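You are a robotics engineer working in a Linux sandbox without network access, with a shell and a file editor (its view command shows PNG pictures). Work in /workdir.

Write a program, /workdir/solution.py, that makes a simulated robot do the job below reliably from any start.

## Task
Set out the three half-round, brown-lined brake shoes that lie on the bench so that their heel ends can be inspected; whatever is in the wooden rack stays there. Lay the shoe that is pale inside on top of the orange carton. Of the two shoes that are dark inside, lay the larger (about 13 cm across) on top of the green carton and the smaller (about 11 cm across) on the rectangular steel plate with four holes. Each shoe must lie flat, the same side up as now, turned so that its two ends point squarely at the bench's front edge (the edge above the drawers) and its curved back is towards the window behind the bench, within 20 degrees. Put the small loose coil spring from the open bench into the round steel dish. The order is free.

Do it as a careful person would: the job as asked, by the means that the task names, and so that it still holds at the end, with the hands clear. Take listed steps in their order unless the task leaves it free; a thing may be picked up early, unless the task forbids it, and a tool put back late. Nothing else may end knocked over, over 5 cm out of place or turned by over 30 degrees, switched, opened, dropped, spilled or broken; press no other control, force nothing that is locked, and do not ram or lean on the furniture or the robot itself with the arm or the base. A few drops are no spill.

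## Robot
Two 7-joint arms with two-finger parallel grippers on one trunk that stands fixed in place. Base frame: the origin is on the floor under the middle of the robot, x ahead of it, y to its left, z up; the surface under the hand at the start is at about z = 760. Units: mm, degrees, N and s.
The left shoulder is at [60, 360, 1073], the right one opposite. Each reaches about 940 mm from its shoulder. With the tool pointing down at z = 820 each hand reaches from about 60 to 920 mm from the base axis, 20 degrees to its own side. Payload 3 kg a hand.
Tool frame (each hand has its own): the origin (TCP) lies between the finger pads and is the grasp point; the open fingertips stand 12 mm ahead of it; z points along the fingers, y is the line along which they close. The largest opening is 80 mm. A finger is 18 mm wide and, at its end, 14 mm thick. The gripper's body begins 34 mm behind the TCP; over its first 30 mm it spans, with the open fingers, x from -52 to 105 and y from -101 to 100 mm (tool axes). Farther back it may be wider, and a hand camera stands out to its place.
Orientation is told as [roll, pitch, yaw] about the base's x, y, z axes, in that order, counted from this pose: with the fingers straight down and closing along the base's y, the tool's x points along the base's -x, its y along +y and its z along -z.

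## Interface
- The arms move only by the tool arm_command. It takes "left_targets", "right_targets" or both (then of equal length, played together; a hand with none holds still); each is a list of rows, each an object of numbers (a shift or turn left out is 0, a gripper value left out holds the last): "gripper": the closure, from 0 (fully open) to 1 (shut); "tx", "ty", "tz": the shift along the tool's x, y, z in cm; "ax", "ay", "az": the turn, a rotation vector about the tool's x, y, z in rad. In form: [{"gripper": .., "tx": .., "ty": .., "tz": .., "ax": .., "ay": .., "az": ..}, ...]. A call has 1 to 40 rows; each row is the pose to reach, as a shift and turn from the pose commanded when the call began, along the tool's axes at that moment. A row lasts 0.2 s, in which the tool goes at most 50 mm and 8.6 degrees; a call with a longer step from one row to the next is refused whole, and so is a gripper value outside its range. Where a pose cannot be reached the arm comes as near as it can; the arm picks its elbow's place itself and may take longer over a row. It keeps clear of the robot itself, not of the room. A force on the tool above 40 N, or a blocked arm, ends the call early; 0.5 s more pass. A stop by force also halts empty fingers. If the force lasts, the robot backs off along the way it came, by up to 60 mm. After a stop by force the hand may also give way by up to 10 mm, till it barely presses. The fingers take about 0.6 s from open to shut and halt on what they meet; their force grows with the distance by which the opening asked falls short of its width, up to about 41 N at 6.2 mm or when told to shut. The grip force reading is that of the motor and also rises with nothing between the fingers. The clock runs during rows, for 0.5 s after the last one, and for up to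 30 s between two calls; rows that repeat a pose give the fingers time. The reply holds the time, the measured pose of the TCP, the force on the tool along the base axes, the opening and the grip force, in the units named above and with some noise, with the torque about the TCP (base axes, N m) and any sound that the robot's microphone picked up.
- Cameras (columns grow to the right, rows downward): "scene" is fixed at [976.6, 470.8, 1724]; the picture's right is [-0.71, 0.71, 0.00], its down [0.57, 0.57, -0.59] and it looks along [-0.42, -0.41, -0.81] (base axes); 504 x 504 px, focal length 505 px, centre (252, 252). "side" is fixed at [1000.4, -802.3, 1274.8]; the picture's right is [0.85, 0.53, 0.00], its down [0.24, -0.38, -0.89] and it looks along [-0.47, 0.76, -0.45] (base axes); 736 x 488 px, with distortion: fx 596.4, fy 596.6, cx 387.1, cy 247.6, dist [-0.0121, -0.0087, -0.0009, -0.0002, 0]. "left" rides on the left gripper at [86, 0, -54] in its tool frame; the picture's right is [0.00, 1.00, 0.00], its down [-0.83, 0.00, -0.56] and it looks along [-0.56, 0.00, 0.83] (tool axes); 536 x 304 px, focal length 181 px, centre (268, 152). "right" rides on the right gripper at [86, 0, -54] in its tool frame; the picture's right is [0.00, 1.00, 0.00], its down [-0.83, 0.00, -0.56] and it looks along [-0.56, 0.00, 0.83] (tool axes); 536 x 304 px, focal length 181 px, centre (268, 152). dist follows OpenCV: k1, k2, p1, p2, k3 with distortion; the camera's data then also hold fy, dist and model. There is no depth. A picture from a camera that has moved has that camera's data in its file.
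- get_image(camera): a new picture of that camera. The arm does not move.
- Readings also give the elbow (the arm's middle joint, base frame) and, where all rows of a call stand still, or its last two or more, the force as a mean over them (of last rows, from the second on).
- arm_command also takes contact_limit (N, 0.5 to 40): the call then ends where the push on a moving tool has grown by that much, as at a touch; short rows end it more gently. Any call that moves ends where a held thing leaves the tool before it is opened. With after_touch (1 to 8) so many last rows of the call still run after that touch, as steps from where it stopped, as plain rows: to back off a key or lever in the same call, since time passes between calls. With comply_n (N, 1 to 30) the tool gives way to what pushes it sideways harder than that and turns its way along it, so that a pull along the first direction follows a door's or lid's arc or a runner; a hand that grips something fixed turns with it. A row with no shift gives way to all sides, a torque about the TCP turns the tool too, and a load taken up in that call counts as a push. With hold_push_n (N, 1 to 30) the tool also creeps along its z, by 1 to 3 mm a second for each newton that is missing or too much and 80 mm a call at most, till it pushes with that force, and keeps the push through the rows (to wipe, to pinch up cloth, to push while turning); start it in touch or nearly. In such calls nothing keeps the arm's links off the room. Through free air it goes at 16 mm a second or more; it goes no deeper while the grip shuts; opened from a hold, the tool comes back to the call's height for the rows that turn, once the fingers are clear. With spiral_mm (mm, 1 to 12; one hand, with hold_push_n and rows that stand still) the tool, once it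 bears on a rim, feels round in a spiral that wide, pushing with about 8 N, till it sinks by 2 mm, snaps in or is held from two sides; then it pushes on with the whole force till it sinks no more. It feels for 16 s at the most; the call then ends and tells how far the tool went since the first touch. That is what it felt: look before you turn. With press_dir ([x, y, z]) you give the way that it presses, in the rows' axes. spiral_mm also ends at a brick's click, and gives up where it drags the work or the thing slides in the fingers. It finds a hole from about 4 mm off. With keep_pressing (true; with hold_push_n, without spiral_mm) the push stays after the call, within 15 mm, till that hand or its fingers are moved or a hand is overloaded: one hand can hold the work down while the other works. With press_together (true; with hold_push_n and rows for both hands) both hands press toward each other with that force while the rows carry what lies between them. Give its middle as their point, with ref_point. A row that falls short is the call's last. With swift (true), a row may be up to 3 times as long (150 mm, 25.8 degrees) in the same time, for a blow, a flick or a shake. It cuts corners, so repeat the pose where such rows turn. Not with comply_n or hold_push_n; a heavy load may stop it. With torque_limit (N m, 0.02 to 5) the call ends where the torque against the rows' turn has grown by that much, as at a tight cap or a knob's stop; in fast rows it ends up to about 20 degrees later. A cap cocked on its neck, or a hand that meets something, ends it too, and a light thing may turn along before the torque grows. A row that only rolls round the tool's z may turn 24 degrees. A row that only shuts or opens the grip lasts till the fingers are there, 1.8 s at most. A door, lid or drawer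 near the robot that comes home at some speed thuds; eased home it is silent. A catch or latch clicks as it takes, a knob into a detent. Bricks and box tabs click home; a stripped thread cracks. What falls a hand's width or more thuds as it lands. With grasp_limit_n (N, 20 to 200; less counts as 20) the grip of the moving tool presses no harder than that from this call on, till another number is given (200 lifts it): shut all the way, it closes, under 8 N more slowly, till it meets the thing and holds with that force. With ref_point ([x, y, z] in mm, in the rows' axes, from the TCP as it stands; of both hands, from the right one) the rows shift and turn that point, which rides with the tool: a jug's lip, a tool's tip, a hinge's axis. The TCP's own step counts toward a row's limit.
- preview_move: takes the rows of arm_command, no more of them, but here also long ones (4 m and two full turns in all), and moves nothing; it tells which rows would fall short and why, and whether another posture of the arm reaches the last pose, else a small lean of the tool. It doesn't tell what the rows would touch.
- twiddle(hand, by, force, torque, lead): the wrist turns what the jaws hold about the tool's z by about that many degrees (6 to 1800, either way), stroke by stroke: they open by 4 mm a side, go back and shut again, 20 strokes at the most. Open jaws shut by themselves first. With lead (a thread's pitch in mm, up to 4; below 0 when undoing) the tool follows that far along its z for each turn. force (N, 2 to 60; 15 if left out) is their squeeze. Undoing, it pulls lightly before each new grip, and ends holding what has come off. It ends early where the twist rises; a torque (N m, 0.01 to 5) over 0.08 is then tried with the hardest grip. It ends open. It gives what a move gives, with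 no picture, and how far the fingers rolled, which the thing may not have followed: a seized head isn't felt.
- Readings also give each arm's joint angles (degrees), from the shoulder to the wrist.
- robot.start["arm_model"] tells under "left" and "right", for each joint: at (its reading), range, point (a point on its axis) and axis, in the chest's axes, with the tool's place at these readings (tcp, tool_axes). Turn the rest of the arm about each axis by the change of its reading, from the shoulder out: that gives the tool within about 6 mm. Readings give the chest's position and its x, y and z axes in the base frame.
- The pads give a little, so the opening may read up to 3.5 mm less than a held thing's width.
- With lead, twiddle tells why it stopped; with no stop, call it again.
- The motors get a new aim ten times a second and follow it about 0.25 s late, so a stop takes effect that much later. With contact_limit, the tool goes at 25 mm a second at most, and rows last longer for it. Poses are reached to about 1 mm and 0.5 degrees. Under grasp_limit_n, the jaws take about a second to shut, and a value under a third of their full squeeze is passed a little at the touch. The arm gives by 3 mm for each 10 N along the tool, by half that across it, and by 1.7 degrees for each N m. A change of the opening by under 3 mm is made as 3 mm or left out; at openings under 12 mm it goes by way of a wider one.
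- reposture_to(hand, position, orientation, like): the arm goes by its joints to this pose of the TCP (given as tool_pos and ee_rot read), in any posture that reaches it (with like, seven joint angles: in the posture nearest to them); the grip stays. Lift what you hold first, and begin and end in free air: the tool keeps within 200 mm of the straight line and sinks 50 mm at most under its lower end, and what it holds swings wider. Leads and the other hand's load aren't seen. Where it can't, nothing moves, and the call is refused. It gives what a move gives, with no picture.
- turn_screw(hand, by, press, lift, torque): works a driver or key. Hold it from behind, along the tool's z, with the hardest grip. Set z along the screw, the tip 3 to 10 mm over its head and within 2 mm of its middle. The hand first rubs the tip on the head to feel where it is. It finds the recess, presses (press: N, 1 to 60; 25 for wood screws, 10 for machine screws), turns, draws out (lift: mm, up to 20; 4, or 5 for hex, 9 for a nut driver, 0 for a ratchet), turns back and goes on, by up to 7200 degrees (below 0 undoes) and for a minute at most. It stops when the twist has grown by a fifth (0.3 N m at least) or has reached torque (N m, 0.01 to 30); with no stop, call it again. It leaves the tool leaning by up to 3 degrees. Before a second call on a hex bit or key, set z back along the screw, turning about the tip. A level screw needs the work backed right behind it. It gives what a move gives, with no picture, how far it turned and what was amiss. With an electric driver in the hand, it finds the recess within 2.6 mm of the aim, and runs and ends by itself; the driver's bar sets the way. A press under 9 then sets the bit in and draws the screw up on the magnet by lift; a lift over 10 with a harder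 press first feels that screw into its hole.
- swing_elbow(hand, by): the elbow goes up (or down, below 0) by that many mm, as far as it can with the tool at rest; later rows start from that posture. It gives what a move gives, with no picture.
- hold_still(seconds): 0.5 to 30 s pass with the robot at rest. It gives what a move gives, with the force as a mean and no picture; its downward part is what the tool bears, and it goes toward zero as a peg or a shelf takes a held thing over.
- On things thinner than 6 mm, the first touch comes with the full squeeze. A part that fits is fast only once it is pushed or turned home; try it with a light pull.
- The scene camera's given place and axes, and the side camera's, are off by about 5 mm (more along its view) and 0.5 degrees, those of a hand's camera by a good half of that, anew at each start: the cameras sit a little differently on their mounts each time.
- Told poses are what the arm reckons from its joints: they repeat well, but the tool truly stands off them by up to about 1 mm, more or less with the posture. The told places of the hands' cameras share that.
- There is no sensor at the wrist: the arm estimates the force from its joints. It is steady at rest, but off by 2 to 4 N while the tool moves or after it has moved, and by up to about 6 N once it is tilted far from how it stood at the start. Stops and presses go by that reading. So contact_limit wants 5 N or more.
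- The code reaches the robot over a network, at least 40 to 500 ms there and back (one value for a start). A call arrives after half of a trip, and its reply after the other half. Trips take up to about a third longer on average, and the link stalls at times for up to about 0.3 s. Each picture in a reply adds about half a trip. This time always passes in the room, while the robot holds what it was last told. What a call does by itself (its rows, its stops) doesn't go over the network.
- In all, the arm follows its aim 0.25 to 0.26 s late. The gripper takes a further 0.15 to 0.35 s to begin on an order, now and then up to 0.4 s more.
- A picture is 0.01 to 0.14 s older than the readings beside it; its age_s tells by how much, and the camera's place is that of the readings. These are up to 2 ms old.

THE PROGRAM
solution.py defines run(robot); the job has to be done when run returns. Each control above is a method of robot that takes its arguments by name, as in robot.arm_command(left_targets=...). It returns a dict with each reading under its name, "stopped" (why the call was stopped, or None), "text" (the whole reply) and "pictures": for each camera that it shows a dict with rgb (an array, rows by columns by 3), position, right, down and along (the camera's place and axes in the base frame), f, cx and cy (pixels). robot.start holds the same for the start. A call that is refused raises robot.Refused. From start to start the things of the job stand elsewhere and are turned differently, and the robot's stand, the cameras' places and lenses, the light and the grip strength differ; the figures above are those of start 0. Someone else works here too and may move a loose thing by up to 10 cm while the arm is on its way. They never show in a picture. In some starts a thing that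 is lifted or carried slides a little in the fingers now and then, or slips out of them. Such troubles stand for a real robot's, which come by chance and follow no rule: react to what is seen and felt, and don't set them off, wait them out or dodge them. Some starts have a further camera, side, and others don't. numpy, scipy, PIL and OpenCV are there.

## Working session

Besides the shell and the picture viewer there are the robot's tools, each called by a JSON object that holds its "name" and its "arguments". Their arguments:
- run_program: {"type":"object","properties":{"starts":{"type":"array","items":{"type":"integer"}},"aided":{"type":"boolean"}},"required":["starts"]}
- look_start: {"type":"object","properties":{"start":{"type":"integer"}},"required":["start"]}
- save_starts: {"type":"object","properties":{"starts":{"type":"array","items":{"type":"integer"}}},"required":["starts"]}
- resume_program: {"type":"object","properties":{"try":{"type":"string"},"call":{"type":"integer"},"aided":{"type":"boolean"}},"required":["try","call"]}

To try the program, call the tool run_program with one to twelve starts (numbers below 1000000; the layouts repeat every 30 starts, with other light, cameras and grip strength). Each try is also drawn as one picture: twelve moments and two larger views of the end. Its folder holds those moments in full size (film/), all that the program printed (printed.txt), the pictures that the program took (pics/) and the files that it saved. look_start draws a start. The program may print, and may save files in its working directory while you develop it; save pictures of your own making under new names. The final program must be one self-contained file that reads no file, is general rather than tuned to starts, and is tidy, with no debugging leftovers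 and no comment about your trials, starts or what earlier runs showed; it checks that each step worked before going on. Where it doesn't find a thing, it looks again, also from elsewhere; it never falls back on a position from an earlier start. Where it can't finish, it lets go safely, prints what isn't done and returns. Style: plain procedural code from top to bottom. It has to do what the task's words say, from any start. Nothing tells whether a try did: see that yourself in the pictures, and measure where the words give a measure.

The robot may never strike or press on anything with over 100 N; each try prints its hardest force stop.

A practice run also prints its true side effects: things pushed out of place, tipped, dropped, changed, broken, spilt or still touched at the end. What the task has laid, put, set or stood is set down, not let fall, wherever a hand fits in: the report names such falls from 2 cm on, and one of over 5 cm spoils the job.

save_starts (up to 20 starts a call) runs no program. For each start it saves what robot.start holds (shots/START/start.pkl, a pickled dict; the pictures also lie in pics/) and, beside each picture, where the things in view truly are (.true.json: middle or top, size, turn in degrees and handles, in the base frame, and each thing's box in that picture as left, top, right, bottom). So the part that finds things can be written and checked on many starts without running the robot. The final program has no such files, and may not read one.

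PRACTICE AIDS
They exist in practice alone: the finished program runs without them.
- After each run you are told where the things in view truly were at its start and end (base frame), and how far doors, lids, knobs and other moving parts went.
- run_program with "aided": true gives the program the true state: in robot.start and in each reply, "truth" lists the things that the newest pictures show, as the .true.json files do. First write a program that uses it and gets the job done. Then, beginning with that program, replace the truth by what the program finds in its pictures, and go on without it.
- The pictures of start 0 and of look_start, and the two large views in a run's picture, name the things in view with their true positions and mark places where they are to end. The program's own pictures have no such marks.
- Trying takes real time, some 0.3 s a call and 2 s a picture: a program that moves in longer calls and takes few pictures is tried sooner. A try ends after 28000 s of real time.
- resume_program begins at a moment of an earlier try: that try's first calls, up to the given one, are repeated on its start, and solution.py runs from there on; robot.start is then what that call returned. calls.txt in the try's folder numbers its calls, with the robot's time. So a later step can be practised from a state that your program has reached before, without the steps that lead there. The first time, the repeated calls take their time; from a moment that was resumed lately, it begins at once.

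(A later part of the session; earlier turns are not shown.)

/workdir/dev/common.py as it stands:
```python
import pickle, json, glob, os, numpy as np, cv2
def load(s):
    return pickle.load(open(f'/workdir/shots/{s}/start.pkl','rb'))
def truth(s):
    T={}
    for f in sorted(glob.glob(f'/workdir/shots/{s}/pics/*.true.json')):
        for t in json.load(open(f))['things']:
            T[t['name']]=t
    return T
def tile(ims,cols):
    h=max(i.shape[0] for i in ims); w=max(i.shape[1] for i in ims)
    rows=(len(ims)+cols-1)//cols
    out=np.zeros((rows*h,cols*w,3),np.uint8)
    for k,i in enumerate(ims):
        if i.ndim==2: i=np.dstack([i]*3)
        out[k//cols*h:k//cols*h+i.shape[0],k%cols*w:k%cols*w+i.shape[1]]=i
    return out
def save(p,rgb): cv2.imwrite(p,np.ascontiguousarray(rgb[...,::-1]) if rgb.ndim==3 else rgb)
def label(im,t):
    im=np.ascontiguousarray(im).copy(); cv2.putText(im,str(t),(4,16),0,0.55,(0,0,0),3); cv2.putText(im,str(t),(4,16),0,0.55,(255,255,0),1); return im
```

View /workdir/dev/sc0.png

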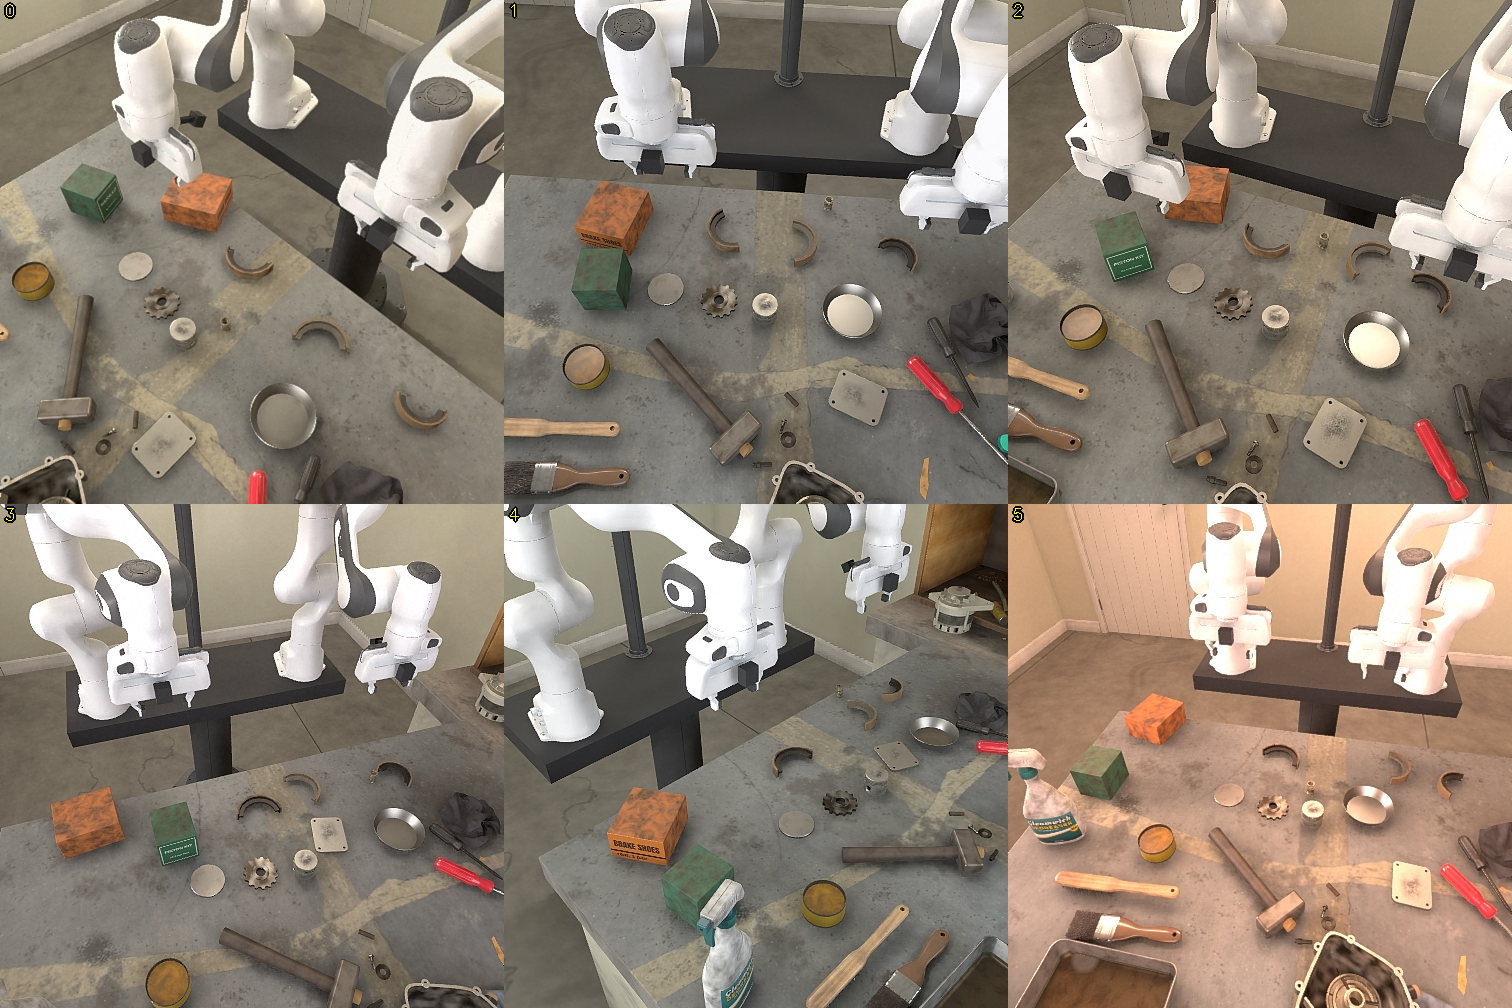

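View /workdir/dev/sc6.png

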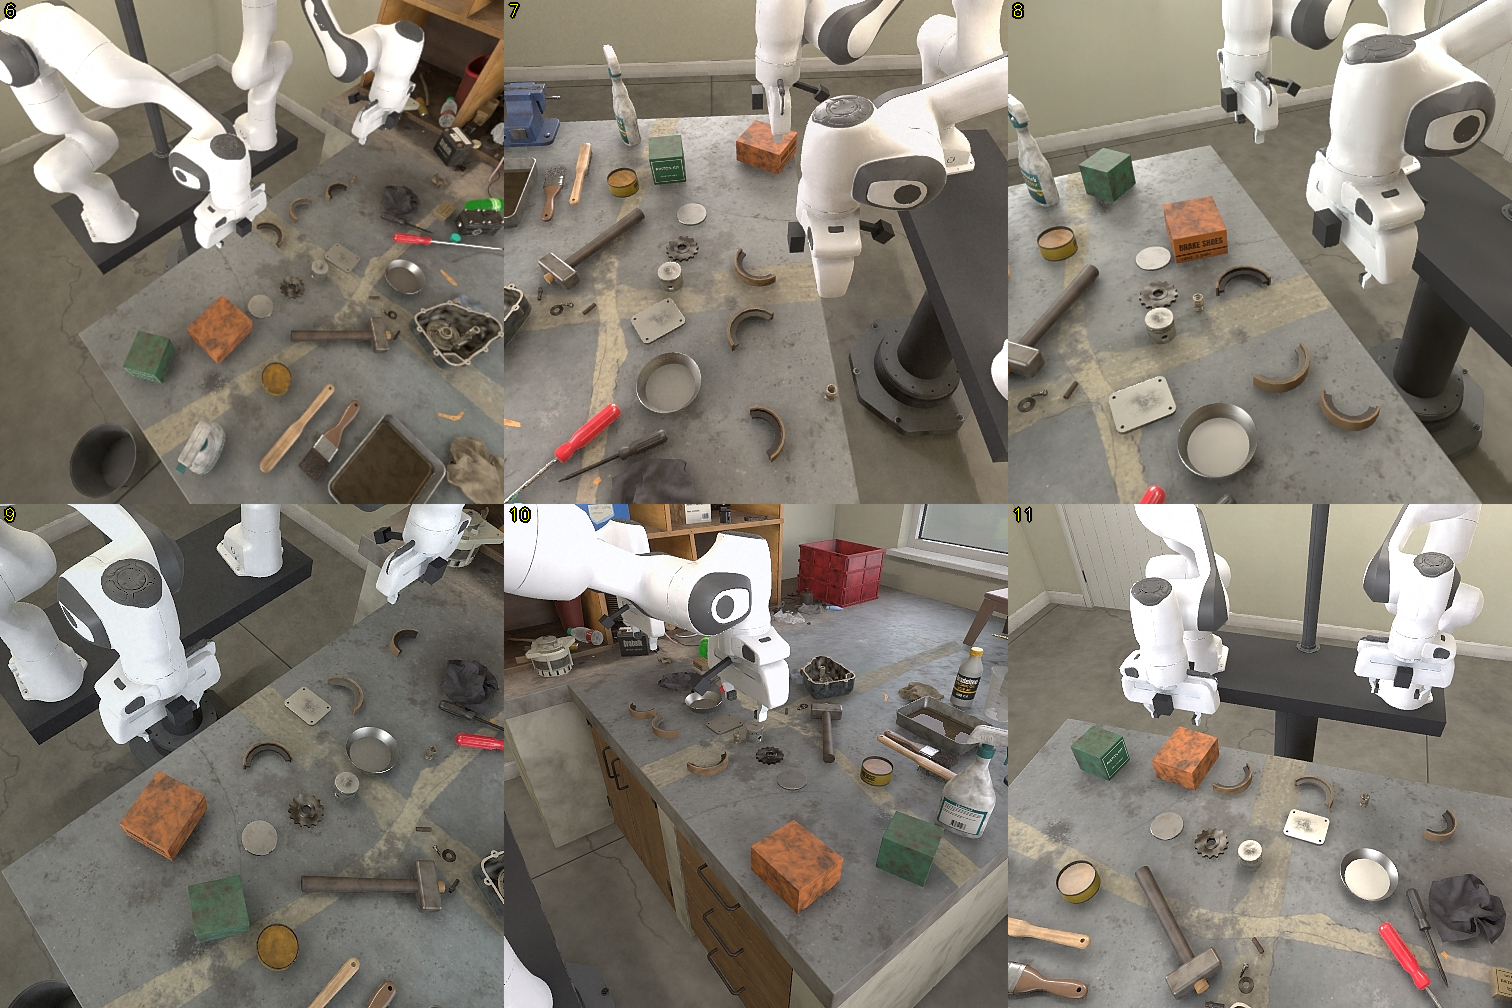

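View /workdir/dev/sc12.png

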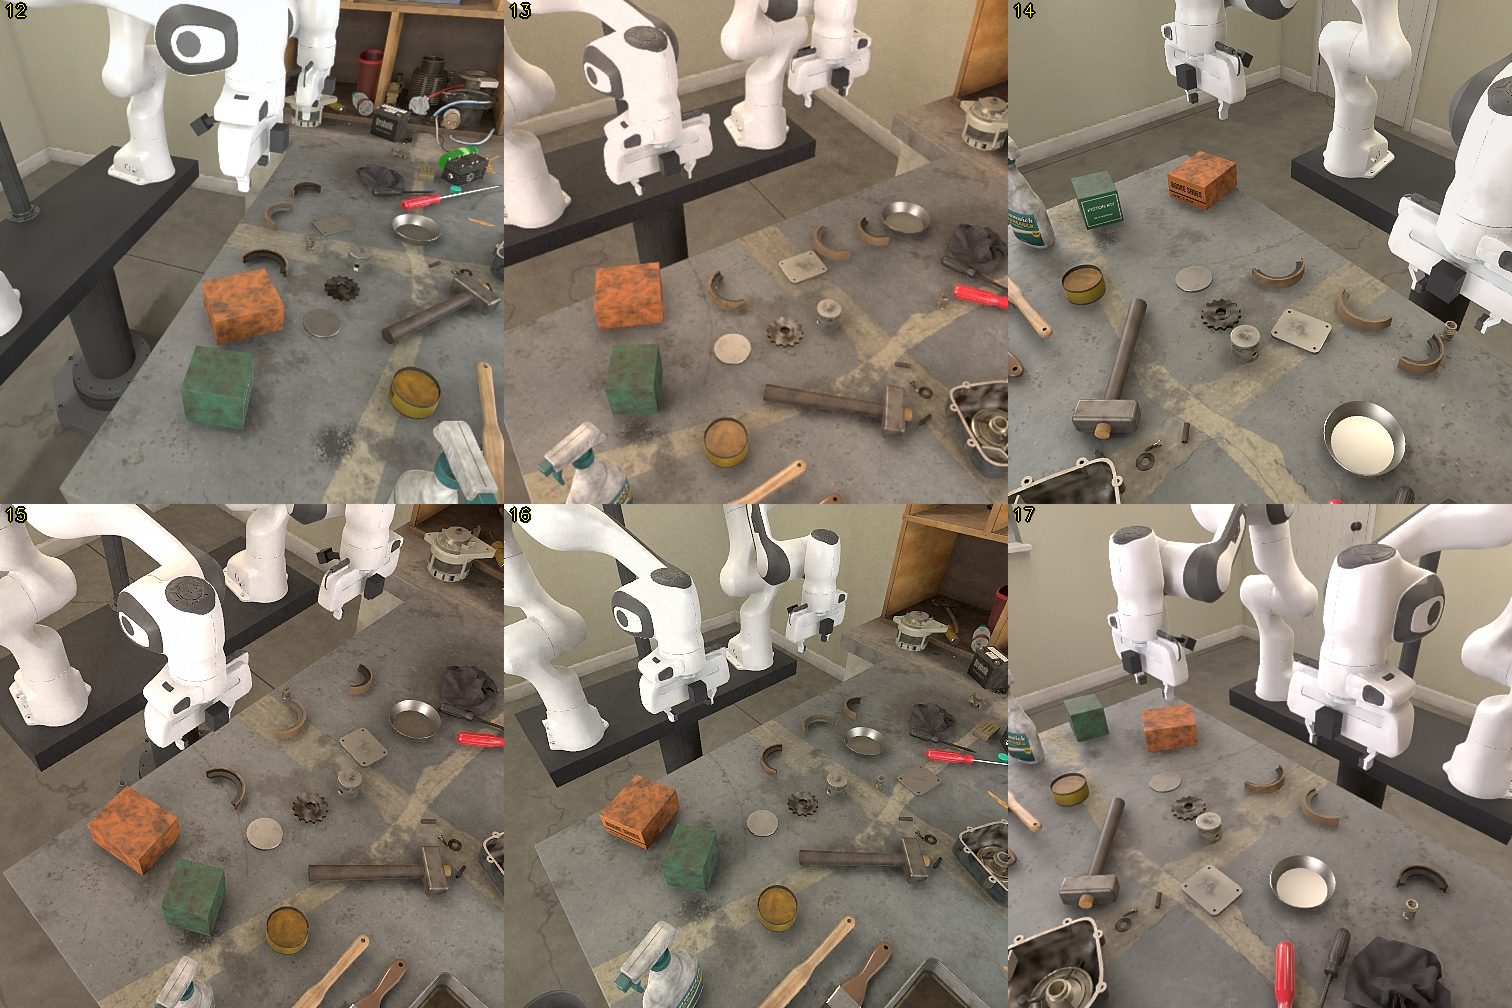

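```bash
cd /workdir/dev; python3 -c "
from common import *
ims=[]
for s in (0,5,6,16):
    p=load(s)['pictures']
    for c in ('right','left'): ims.append(label(cv2.resize(p[c]['rgb'],None,fx=1.5,fy=1.5,interpolation=cv2.INTER_CUBIC),f'{s} {c}'))
save('h.png',tile(ims,2))
for s in range(20):
    T=truth(s); print(s,T['thrust plate']['centre'],T['thrust plate']['yaw'], load(s)['pictures']['side']['position'])
"
```

```text
0 [700.0, -190.0, 763.0] -90.0 [1000.4 -802.3 1274.8]
1 [600.0, -240.0, 763.0] -90.0 [1559.5 -633.5 1397.1]
2 [600.0, -240.0, 763.0] -90.0 [  275.3 -1210.2  1376.3]
3 [800.0, -190.0, 763.0] -90.0 [  85.   768.5 1082.3]
4 [750.0, -190.0, 763.0] -90.0 [1445.7 -389.9 1265.7]
5 [750.0, -190.0, 763.0] -90.0 [  62.   714.9 1155.9]
6 [650.0, -190.0, 763.0] -90.0 [ 801.9 1181.  1426.6]
7 [750.0, -140.0, 763.0] -90.0 [1536.7  128.5 1123.8]
8 [750.0, -190.0, 763.0] -90.0 [1532.2 -430.7 1177.6]
9 [750.0, -240.0, 763.0] -90.0 [ 462.7 -940.4 1251.6]
10 [800.0, -190.0, 763.0] -90.0 [ 730.6  904.7 1154.9]
11 [750.0, -190.0, 763.0] -90.0 [ 426.1  952.1 1131.1]
12 [750.0, -140.0, 763.0] -90.0 [ 233.1 -836.3 1147. ]
13 [750.0, -140.0, 763.0] -90.0 [  -5.7  788.3 1147.2]
14 [700.0, -240.0, 763.0] -90.0 [-113.5 -947.5 1081.9]
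15 [700.0, -240.0, 763.0] -90.0 [ -147.1 -1162.8  1241.9]
16 [700.0, -140.0, 763.0] -90.0 [ 572.6 -906.5 1283.6]
17 [650.0, -190.0, 763.0] -90.0 [ 320.1  915.4 1154.4]
18 [750.0, -140.0, 763.0] -90.0 [  32.2  764.1 1312.3]
19 [800.0, -190.0, 763.0] -90.0 [1111.7  667.7 1203.6]
```

View /workdir/dev/h.png

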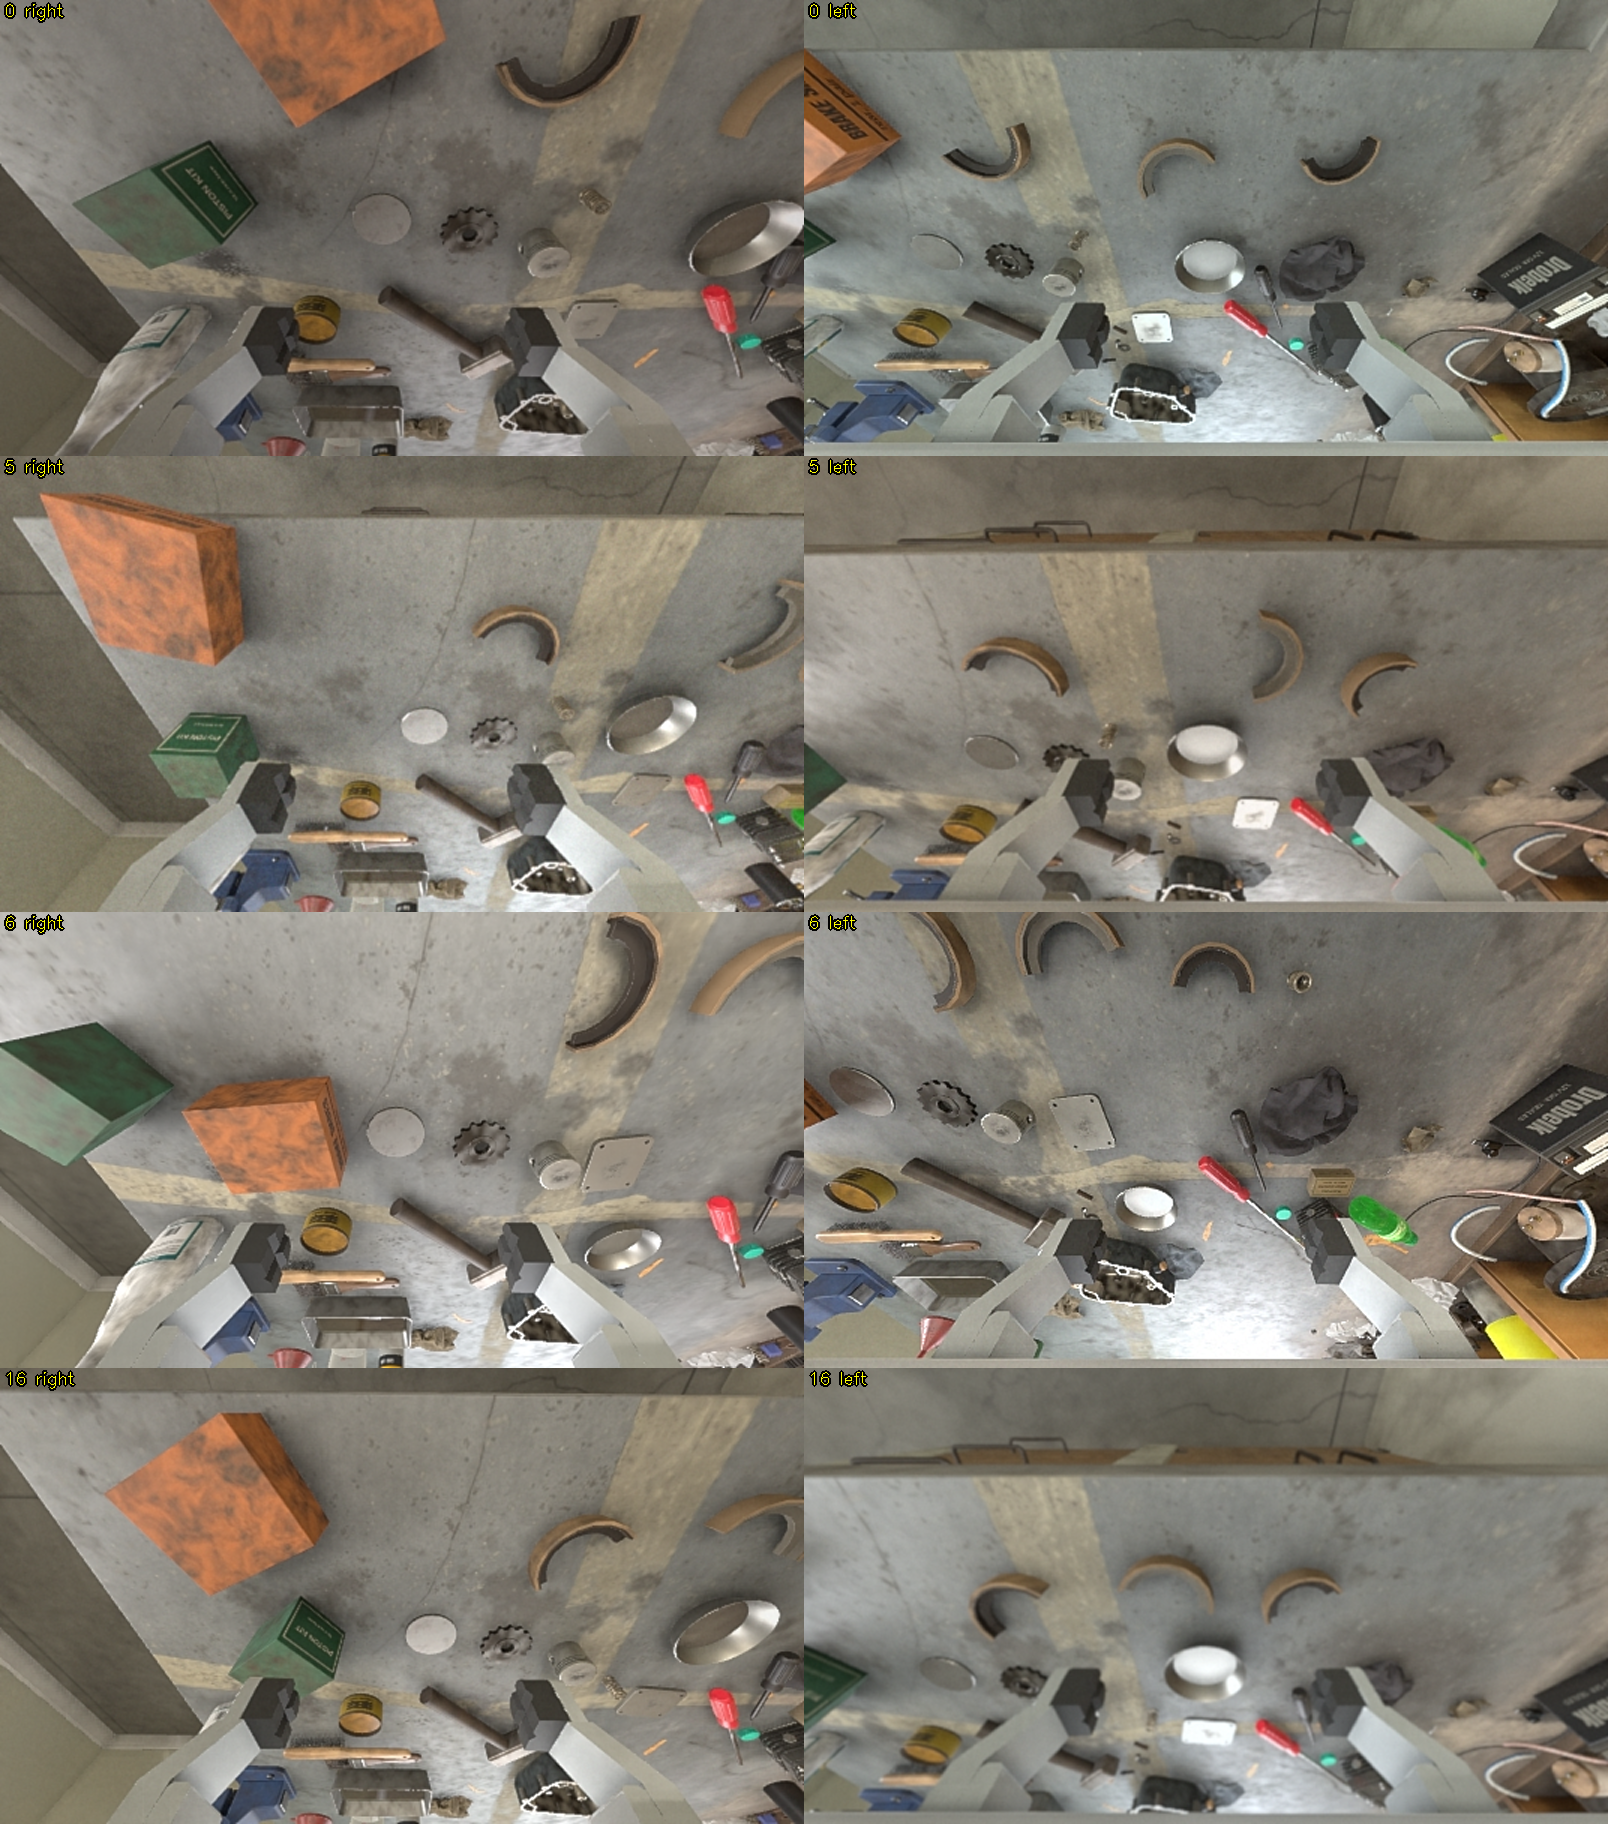

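```bash
cd /workdir; cat > dev/base0.py <<'E'
import numpy as np, pickle, time, os
from scipy.spatial.transform import Rotation as Rot
R0=np.diag([-1.,1.,-1.])
def rot(rpy): return Rot.from_euler('xyz',rpy,degrees=True).as_matrix()@R0
class S: pass
def pose(h): return np.array(S.r[h+'_tool_pos']), rot(S.r[h+'_ee_rot'])
def rows_to(h,way,step=45,turn=8,grip=None):
    p0,Q0=pose(h); p,Q=p0,Q0; rows=[]
    for p1,Q1 in way:
        w=Rot.from_matrix(Q.T@Q1).as_rotvec()
        n=int(max(1,np.ceil(np.linalg.norm(p1-p)/step),np.ceil(np.degrees(np.linalg.norm(w))/turn)))
        for k in range(1,n+1):
            t=Q0.T@(p+(p1-p)*k/n-p0)/10; a=Rot.from_matrix(Q0.T@Q@Rot.from_rotvec(w*k/n).as_matrix()).as_rotvec()
            r=dict(zip(('tx','ty','tz','ax','ay','az'),map(float,[*t,*a])))
            if grip is not None: r['gripper']=grip
            rows.append(r)
        p,Q=p1,Q1
    return rows
def move(h,p,Q,step=45,grip=None,**kw):
    p=np.array(p,float)
    S.r=S.robot.arm_command(**{h+'_targets':rows_to(h,[(p,Q)],step,grip=grip)},**kw)
    q,M=pose(h)
    print('move',h,p.round(1),'err',(q-p).round(1),np.degrees(Rot.from_matrix(M.T@Q).magnitude()).round(1),S.r['stopped'],S.r[h+'_joint angles'],'t',S.r['time_s'],list(S.r.get('pictures',{})))
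def cam_pose(cam,pitch,yaw):
    Q=rot([0,pitch,yaw]); return np.array(cam,float)-Q@np.array([86,0,-54.]),Q
E
cat dev/base0.py > solution.py; cat >> solution.py <<'E'
def run(robot):
    S.robot=robot; S.r=robot.start
    print(os.getcwd(), os.listdir('.'))
    T={t['name']:t for t in robot.start['truth']}
    shots=[]
    def snap(h,tag):
        r=robot.get_image(camera=h); 
        if not shots: print(r['text'], r.keys())
        shots.append((tag,r['pictures'][h],r.get('truth')))
    move('left',[500,400,1000],rot([0,0,0])); print(S.r['text'])
    for n,h in (('small iron brake shoe','left'),('large aluminium brake shoe','left'),('clutch spring','left'),('steel parts dish','left'),('oily iron brake shoe','right')):
        c=np.array(T[n]['centre'])
        if h=='right': move('left',[500,400,1000],rot([0,0,0]))
        move(h,*cam_pose([c[0],c[1],920],30,0)); snap(h,n)
        move(h,*cam_pose([c[0]-70,c[1],905],0,0)); snap(h,n)
        move(h,*cam_pose([c[0]-110,c[1],880],-20,0)); snap(h,n)
        move(h,[c[0],c[1],900],rot([0,0,0]))
    r=robot.preview_move(left_targets=rows_to('left',[(np.array([924,257,775.]),rot([0,0,0]))],step=4000,turn=700))
    print(r)
    pickle.dump(shots,open('close.pkl','wb'))
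E
```

```text
(no output)
```

{"name": "run_program", "arguments": {"starts": [0], "aided": true}}

```text
start 0: the program ran to its end; ended at 48 s after 38 calls; force stops 0; side effects: none; picture: runs/002_start0/film.png
truly, at the start (base frame, mm): large aluminium brake shoe middle [533.0, 230.0, 772.0], turned 119.0 degrees; brake shoes carton middle [478.0, -219.0, 795.0], turned 117.0 degrees; oily iron brake shoe middle [525.0, -7.0, 772.0], turned -71.0 degrees; piston kit carton middle [652.0, -413.0, 805.0], turned 110.0 degrees; small iron brake shoe middle [536.0, 469.0, 772.0], turned -69.0 degrees; sump plate middle [909.0, 167.0, 764.0], turned -178.0 degrees; clutch spring middle [663.0, 74.0, 777.0], turned 171.0 degrees; steel parts dish middle [720.0, 290.0, 773.0], turned -90.0 degrees; thrust plate middle [700.0, -190.0, 763.0], turned -90.0 degrees; drive sprocket middle [720.0, -70.0, 764.0], turned -90.0 degrees; piston middle [740.0, 30.0, 782.0], turned -90.0 degrees; grease tin middle [890.0, -310.0, 780.0], turned -90.0 degrees; short black screwdriver middle [819.0, 414.0, 771.0], turned 21.0 degrees
truly, at the end (base frame, mm): large aluminium brake shoe middle [533.0, 230.0, 772.0], turned 119.0 degrees; brake shoes carton middle [478.0, -219.0, 795.0], turned 117.0 degrees; oily iron brake shoe middle [525.0, -7.0, 772.0], turned -71.0 degrees; piston kit carton middle [652.0, -413.0, 805.0], turned 110.0 degrees; small iron brake shoe middle [536.0, 469.0, 772.0], turned -69.0 degrees; sump plate middle [909.0, 167.0, 764.0], turned -178.0 degrees; clutch spring middle [663.0, 74.0, 777.0], turned 171.0 degrees; steel parts dish middle [720.0, 290.0, 773.0], turned -90.0 degrees; piston middle [740.0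, 30.0, 782.0], turned -90.0 degrees; drive sprocket middle [720.0, -70.0, 764.0], turned -90.0 degrees; thrust plate middle [700.0, -190.0, 763.0], turned -90.0 degrees; dark oily rag middle [736.0, 497.0, 770.0], its own corners [[699.0, 543.0, 769.0], [712.0, 454.0, 760.0], [821.0, 444.0, 760.0], [801.0, 538.0, 760.0]], 56% lying open; short black screwdriver middle [819.0, 414.0, 771.0], turned 21.0 degrees; dowel sleeve middle [918.0, 93.0, 764.0], turned -42.0 degrees
truly, parts that move: carton flap turns from 0 (shut) to 150 (open) degrees: -0 at the start, -0 to -0 on the way, -0 at the end
 arm is stretched; short by 76.0 mm and 0.0 degrees; no clear posture reaches the last pose from here)', 'left hand would fall short': 'row 1 (row 1: the arm is stretched; short by 76.0 mm and 0.0 degrees; no clear posture reaches the last pose from here)', 'truth': [{'name': 'large aluminium brake shoe', 'centre': [533.0, 230.0, 772.0], 'size': [119.0, 55.0, 25.0], 'yaw': 119.0, 'tilt': 0, 'foot_top_z': [760.0, 785.0]}, {'name': 'brake shoes carton', 'centre': [478.0, -219.0, 795.0], 'size': [140.0, 120.0, 70.0], 'yaw': 117.0, 'tilt': 0, 'foot_top_z': [760.0, 830.0]}, {'name': 'oily iron brake shoe', 'centre': [525.0, -7.0, 772.0], 'size': [119.0, 55.0, 25.0], 'yaw': -71.0, 'tilt': 0, 'foot_top_z': [760.0, 785.0]}, {'name': 'piston kit carton', 'centre': [652.0, -413.0, 805.0], 'size': [100.0, 90.0, 90.0], 'yaw': 110.0, 'tilt': 0, 'foot_top_z': [760.0, 850.0]}, {'name': 'small iron brake shoe', 'centre': [536.0, 469.0, 772.0], 'size': [100.0, 46.0, 25.0], 'yaw': -69.0, 'tilt': 0, 'foot_top_z': [760.0, 785.0]}, {'name': 'sump plate', 'centre': [909.0, 167.0, 764.0], 'size': [100.0, 80.0, 8.0], 'yaw': -178.0, 'tilt': 0, 'foot_top_z': [760.0, 768.0]}, {'name': 'clutch spring',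 'centre': [663.0, 74.0, 777.0], 'size': [21.0, 21.0, 34.0], 'yaw': 171.0, 'tilt': 0, 'foot_top_z': [760.0, 794.0]}, {'name': 'steel parts dish', 'centre': [720.0, 290.0, 773.0], 'size': [124.0, 121.0, 26.0], 'yaw': -90.0, 'tilt': 0, 'foot_top_z': [760.0, 786.0]}, {'name': 'piston', 'centre': [740.0, 30.0, 782.0], 'size': [53.0, 53.0, 45.0], 'yaw': -90.0, 'tilt': 0, 'foot_top_z': [760.0, 805.0]}, {'name': 'drive sprocket', 'centre': [720.0, -70.0, 764.0], 'size': [78.0, 78.0, 8.0], 'yaw': -90.0, 'tilt': 0, 'foot_top_z': [760.0, 768.0]}, {'name': 'thrust plate', 'centre': [700.0, -190.0, 763.0], 'size': [80.0, 78.0, 6.0], 'yaw': -90.0, 'tilt': 0, 'foot_top_z': [760.0, 766.0]}, {'name': 'dark oily rag', 'centre': [736.0, 497.0, 770.0], 'corners': [[821.0, 444.0, 760.0], [764.0, 564.0, 764.0], [658.0, 510.0, 771.0], [698.0, 426.0, 769.0]], 'top_z': 790.0, 'own_corners': [[699.0, 543.0, 769.0], [712.0, 454.0, 760.0], [821.0, 444.0, 760.0], [801.0, 538.0, 760.0]], 'lies_open': 0.56}, {'name': 'short black screwdriver', 'centre': [819.0, 414.0, 771.0], 'size': [190.0, 24.0, 24.0], 'yaw': 21.0, 'tilt': 23, 'foot_top_z': [755.0, 787.0]}, {'name': 'dowel sleeve', 'centre': [918.0, 93.0, 764.0], 'size': [10.0, 10.0, 32.0], 'yaw': -42.0, 'tilt': 90, 'foot_top_z': [758.0, 771.0]}], 'pictures': {}}
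```

```bash
cd /workdir; ls -R runs | head -80; cut -c1-700 runs/002_start0/printed.txt; cat runs/002_start0/calls.txt | cut -c1-200 | head -20
```

```text
runs:
002_start0

runs/002_start0:
calls.txt
close.pkl
film
film.png
pics
printed.txt
solution.py

runs/002_start0/film:
00_0s.png
01_6s.png
02_12s.png
03_12s.png
04_18s.png
05_24s.png
06_29s.png
07_36s.png
08_41s.png
09_41s.png
10_48s.png
11_48s.png

runs/002_start0/pics:
000_left.json
000_left.png
000_right.json
000_right.png
000_scene.json
000_scene.png
000_side.json
000_side.png
003_left.json
003_left.png
006_left.json
006_left.png
008_left.json
008_left.png
012_left.json
012_left.png
014_left.json
014_left.png
016_left.json
016_left.png
020_left.json
020_left.png
022_left.json
022_left.png
025_left.json
025_left.png
029_left.json
029_left.png
031_left.json
031_left.png
033_left.json
033_left.png
038_right.json
038_right.png
041_right.json
041_right.png
043_right.json
043_right.png
/workdir/runs/002_start0 ['.link', 'solution.py', 'printed.txt', 'pics']
move left [ 500.  400. 1000.] err [ 0.4  0.4 -0.7] 0.1 None [-2.2, -12.5, -3.1, 144.0, -0.7, 48.5, -4.8] t 1.5 []
time_s: 1.5
left_tool_pos: [500.4, 400.4, 999.3]
left_ee_rot: [-0.1, 0.0, 0.0]
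left_ft_force: [-0.1, 1.2, 1.1]
left_wrist_torque: [0.02, -0.06, -0.01]
left_finger_gap: 80.0
left_gripper_force: 0.1
left_joint angles: [-2.2, -12.5, -3.1, 144.0, -0.7, 48.5, -4.8]
left_elbow: [71.8, 365.0, 1399.0]
right_tool_pos: [588.8, -162.7, 1019.8]
right_ee_rot: [0.1, -0.1, 0.0]
right_ft_force: [-0.2, -0.3, 0.2]
right_wrist_torque: [0.01, 0.05, 0.01]
right_finger_gap: 80.0
right_gripper_force: 0.0
right_joint angles: [15.0, 5.8, 5.6, 119.2, -0.7, 55.0, 21.0]
right_elbow: [168.0, -323.2, 1379.1]
left joints allow a turn about the tool's z of: [210.0, -130.0]
chest position: [0.0, -0.3, 1073.1]
chest axes: [[1.0, 0.0, -0.0001], [0.0, 1.0, 0.0002], [0.0001, -0.0002, 1.0]]
move left [583.5 469.  830.2] err [-0.3 -0.2  0.6] 0.4 None [-5.2, 34.4, -5.4, 104.5, -2.5, 71.1, -9.2] t 3.4 []
taken dict_keys(['stopped', 'text', 'taken', 'truth', 'pictures'])
move left [552. 469. 851.] err [-0.1  0.3  0.5] 0.6 None [-8.0, 14.9, -4.2, 137.1, 2.1, 27.6, -13.7] t 5.7 []
move left [525.3 469.  858.7] err [ 0.6 -0.6 -0.4] 0.3 None [-29.5, 11.2, 21.4, 151.1, 34.3, -1.8, -43.9] t 7.6 []
move left [536. 469. 900.] err [-0.7  1.2  0. ] 0.3 None [-8.9, 6.2, -4.1, 139.6, 1.2, 34.2, -13.8] t 9.6 []
move left [580.5 230.  830.2] err [-0.5 -0.7 -0.4] 0.2 None [8.7, 34.4, 3.8, 104.5, 4.2, 70.7, 9.8] t 11.7 []
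move left [549. 230. 851.] err [0.1 0.2 0.5] 0.3 None [12.3, 15.1, 2.4, 136.3, -0.7, 28.5, 15.2] t 14.1 []
move left [522.3 230.  858.7] err [-0.3  0.3  0.7] 0.3 None [35.4, 11.2, -24.2, 150.5, -35.3, -0.4, 47.8] t 16.0 []
move left [533. 230. 900.] err [ 0.  -0.8 -0.4] 0.5 None [14.7, 6.6, 0.8, 139.2, -0.8, 34.1, 15.9] t 18.2 []
move left [710.5  74.  830.2] err [-6.   4.6  0.8] 0.7 None [18.5, 79.1, 7.3, 23.2, 3.6, 105.1, 21.8] t 20.7 []
move left [679.  74. 851.] err [ 0.1 -0.1  0.8] 0.2 None [20.4, 38.8, 5.1, 95.6, -4.4, 45.9, 27.5] t 23.2 []
move left [652.3  74.  858.7] err [ 0.3  0.5 -0.5] 0.2 None [32.2, 30.6, -7.0, 115.8, -19.0, 16.5, 44.2] t 25.1 []
move left [663.  74. 900.] err [-0.9 -0.7  0.2] 0.5 None [21.0, 31.8, 5.1, 99.5, -3.8, 49.0, 27.4] t 27.1 []
move left [767.5 290.  830.2] err [-10.8 -16.8   5.4] 2.5 None [5.4, 74.0, 2.7, 31.3, 0.4, 102.1, 6.9] t 29.5 []
move left [736. 290. 851.] err [ 0.  -0.8 -0.1] 0.3 None [4.5, 38.4, 1.6, 96.2, -1.2, 45.5, 6.8] t 31.9 []
move left [709.3 290.  858.7] err [0.  1.  0.6] 0.4 None [8.0, 29.6, -2.2, 118.8, -5.4, 11.6, 11.2] t 33.8 []
move left [720. 290. 900.] err [-0.3 -0.4 -0.2] 0.3 None [4.4, 31.1, 1.8, 100.7, -1.0, 48.1, 6.5] t 35.7 []
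move left [ 500.  400. 1000.] err [ 0.6 -0.6  1.1] 0.1 None [-2.4, -12.7, -2.7, 144.0, -0.9, 48.7, -4.5] t 37.9 []
move right [572.5  -7.  830.2] err [0.2 0.1 1.9] 0.1 None [21.4, 46.3, 11.4, 84.3, 7.0, 75.9, 27.9] t 40.7 []
move right [541.  -7. 851.] err [ 0.4  0.2 -1.8] 0.1 None [30.2, 27.0, 6.1, 117.0, -4.6, 36.3, 39.2] t 43.6 []
move right [514.3  -7.  858.7] err [-0.1 -0.9  0.3] 0.5 None [49.5, 21.0, -12.6, 130.9, -31.9, 14.5, 68.6] t 45.6 []
move right [525.  -7. 900.] err [-0.9  1.7 -0.1] 0.5 None [32.7, 19.5, 4.8, 119.6, -3.0, 41.1, 39.2] t 47.5 []
{'stopped': None, 'text': 'left hand would fall short: row 1 (row 1: the arm is stretched; short by 76.0 mm and 0.0 degrees; no clear posture reaches the last pose from here)', 'left hand would fall short': 'row 1 (row 1: the arm is stretched; short by 76.0 mm and 0.0 degrees; no clear posture reaches the last pose from here)', 'truth': [{'name': 'large aluminium brake shoe', 'centre': [533.0, 230.0, 772.0], 'size': [119.0, 55.0, 25.0], 'yaw': 119.0, 'tilt': 0, 'foot_top_z': [760.0, 785.0]}, {'name': 'brake shoes carton', 'centre': [478.0, -219.0, 795.0], 'size': [140.0, 120.0, 70.0], 'yaw': 117.0, 'tilt': 0, 'foot_top_z': [760.0, 830.0]}, {'name': 'oily iron brake shoe', 'centre': [525.0, -
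1 1.5 s arm_command
2 3.4 s arm_command
3 3.7 s get_image
4 5.7 s arm_command
5 6.0 s get_image
6 7.6 s arm_command
7 7.9 s get_image
8 9.6 s arm_command
9 11.7 s arm_command
10 12.0 s get_image
11 14.1 s arm_command
12 14.4 s get_image
13 16.0 s arm_command
14 16.4 s get_image
15 18.2 s arm_command
16 20.7 s arm_command
17 21.1 s get_image
18 23.2 s arm_command
19 23.6 s get_image
20 25.1 s arm_command
```

```bash
cd /workdir/dev; python3 -c "
from common import *
sh=pickle.load(open('../runs/002_start0/close.pkl','rb'))
ims=[label(cv2.resize(p['rgb'][30:260,130:406],None,fx=2.2,fy=2.2,interpolation=cv2.INTER_CUBIC),t) for t,p,_ in sh]
save('a.png',tile(ims[:6]+ims[12:],3)); save('b.png',tile(ims[6:12],3))
for t,p,_ in sh: print(t,p['position'],p['along'])
"
```

```text
small iron brake shoe [535.6 468.5 920.5] [ 7.230e-02  8.000e-04 -9.974e-01]
small iron brake shoe [465.2 468.4 903.9] [ 0.569   0.0044 -0.8223]
small iron brake shoe [425.6 468.4 878.7] [ 8.121e-01  3.000e-04 -5.836e-01]
large aluminium brake shoe [532.5 228.9 919.3] [ 0.072  -0.002  -0.9974]
large aluminium brake shoe [462.4 230.3 905.1] [ 0.5618 -0.0052 -0.8272]
large aluminium brake shoe [422.  229.3 880.1] [ 0.8106  0.0027 -0.5857]
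clutch spring [655.3  78.8 920.2] [ 0.0852 -0.0055 -0.9963]
clutch spring [592.6  73.3 905.3] [ 5.603e-01  6.000e-04 -8.283e-01]
clutch spring [552.3  73.9 878.6] [ 8.124e-01 -4.000e-04 -5.830e-01]
steel parts dish [704.8 271.9 923.1] [ 0.1187  0.0033 -0.9929]
steel parts dish [649.7 288.9 905.2] [ 0.5608 -0.0019 -0.828 ]
steel parts dish [609.3 290.4 879.6] [ 0.8138 -0.0016 -0.5811]
oily iron brake shoe [525.   -5.9 922.7] [ 7.610e-02 -4.000e-04 -9.971e-01]
oily iron brake shoe [455.1  -5.7 904.3] [ 5.624e-01  3.000e-04 -8.269e-01]
oily iron brake shoe [414.6  -6.5 880.9] [ 8.116e-01 -1.000e-04 -5.843e-01]
```

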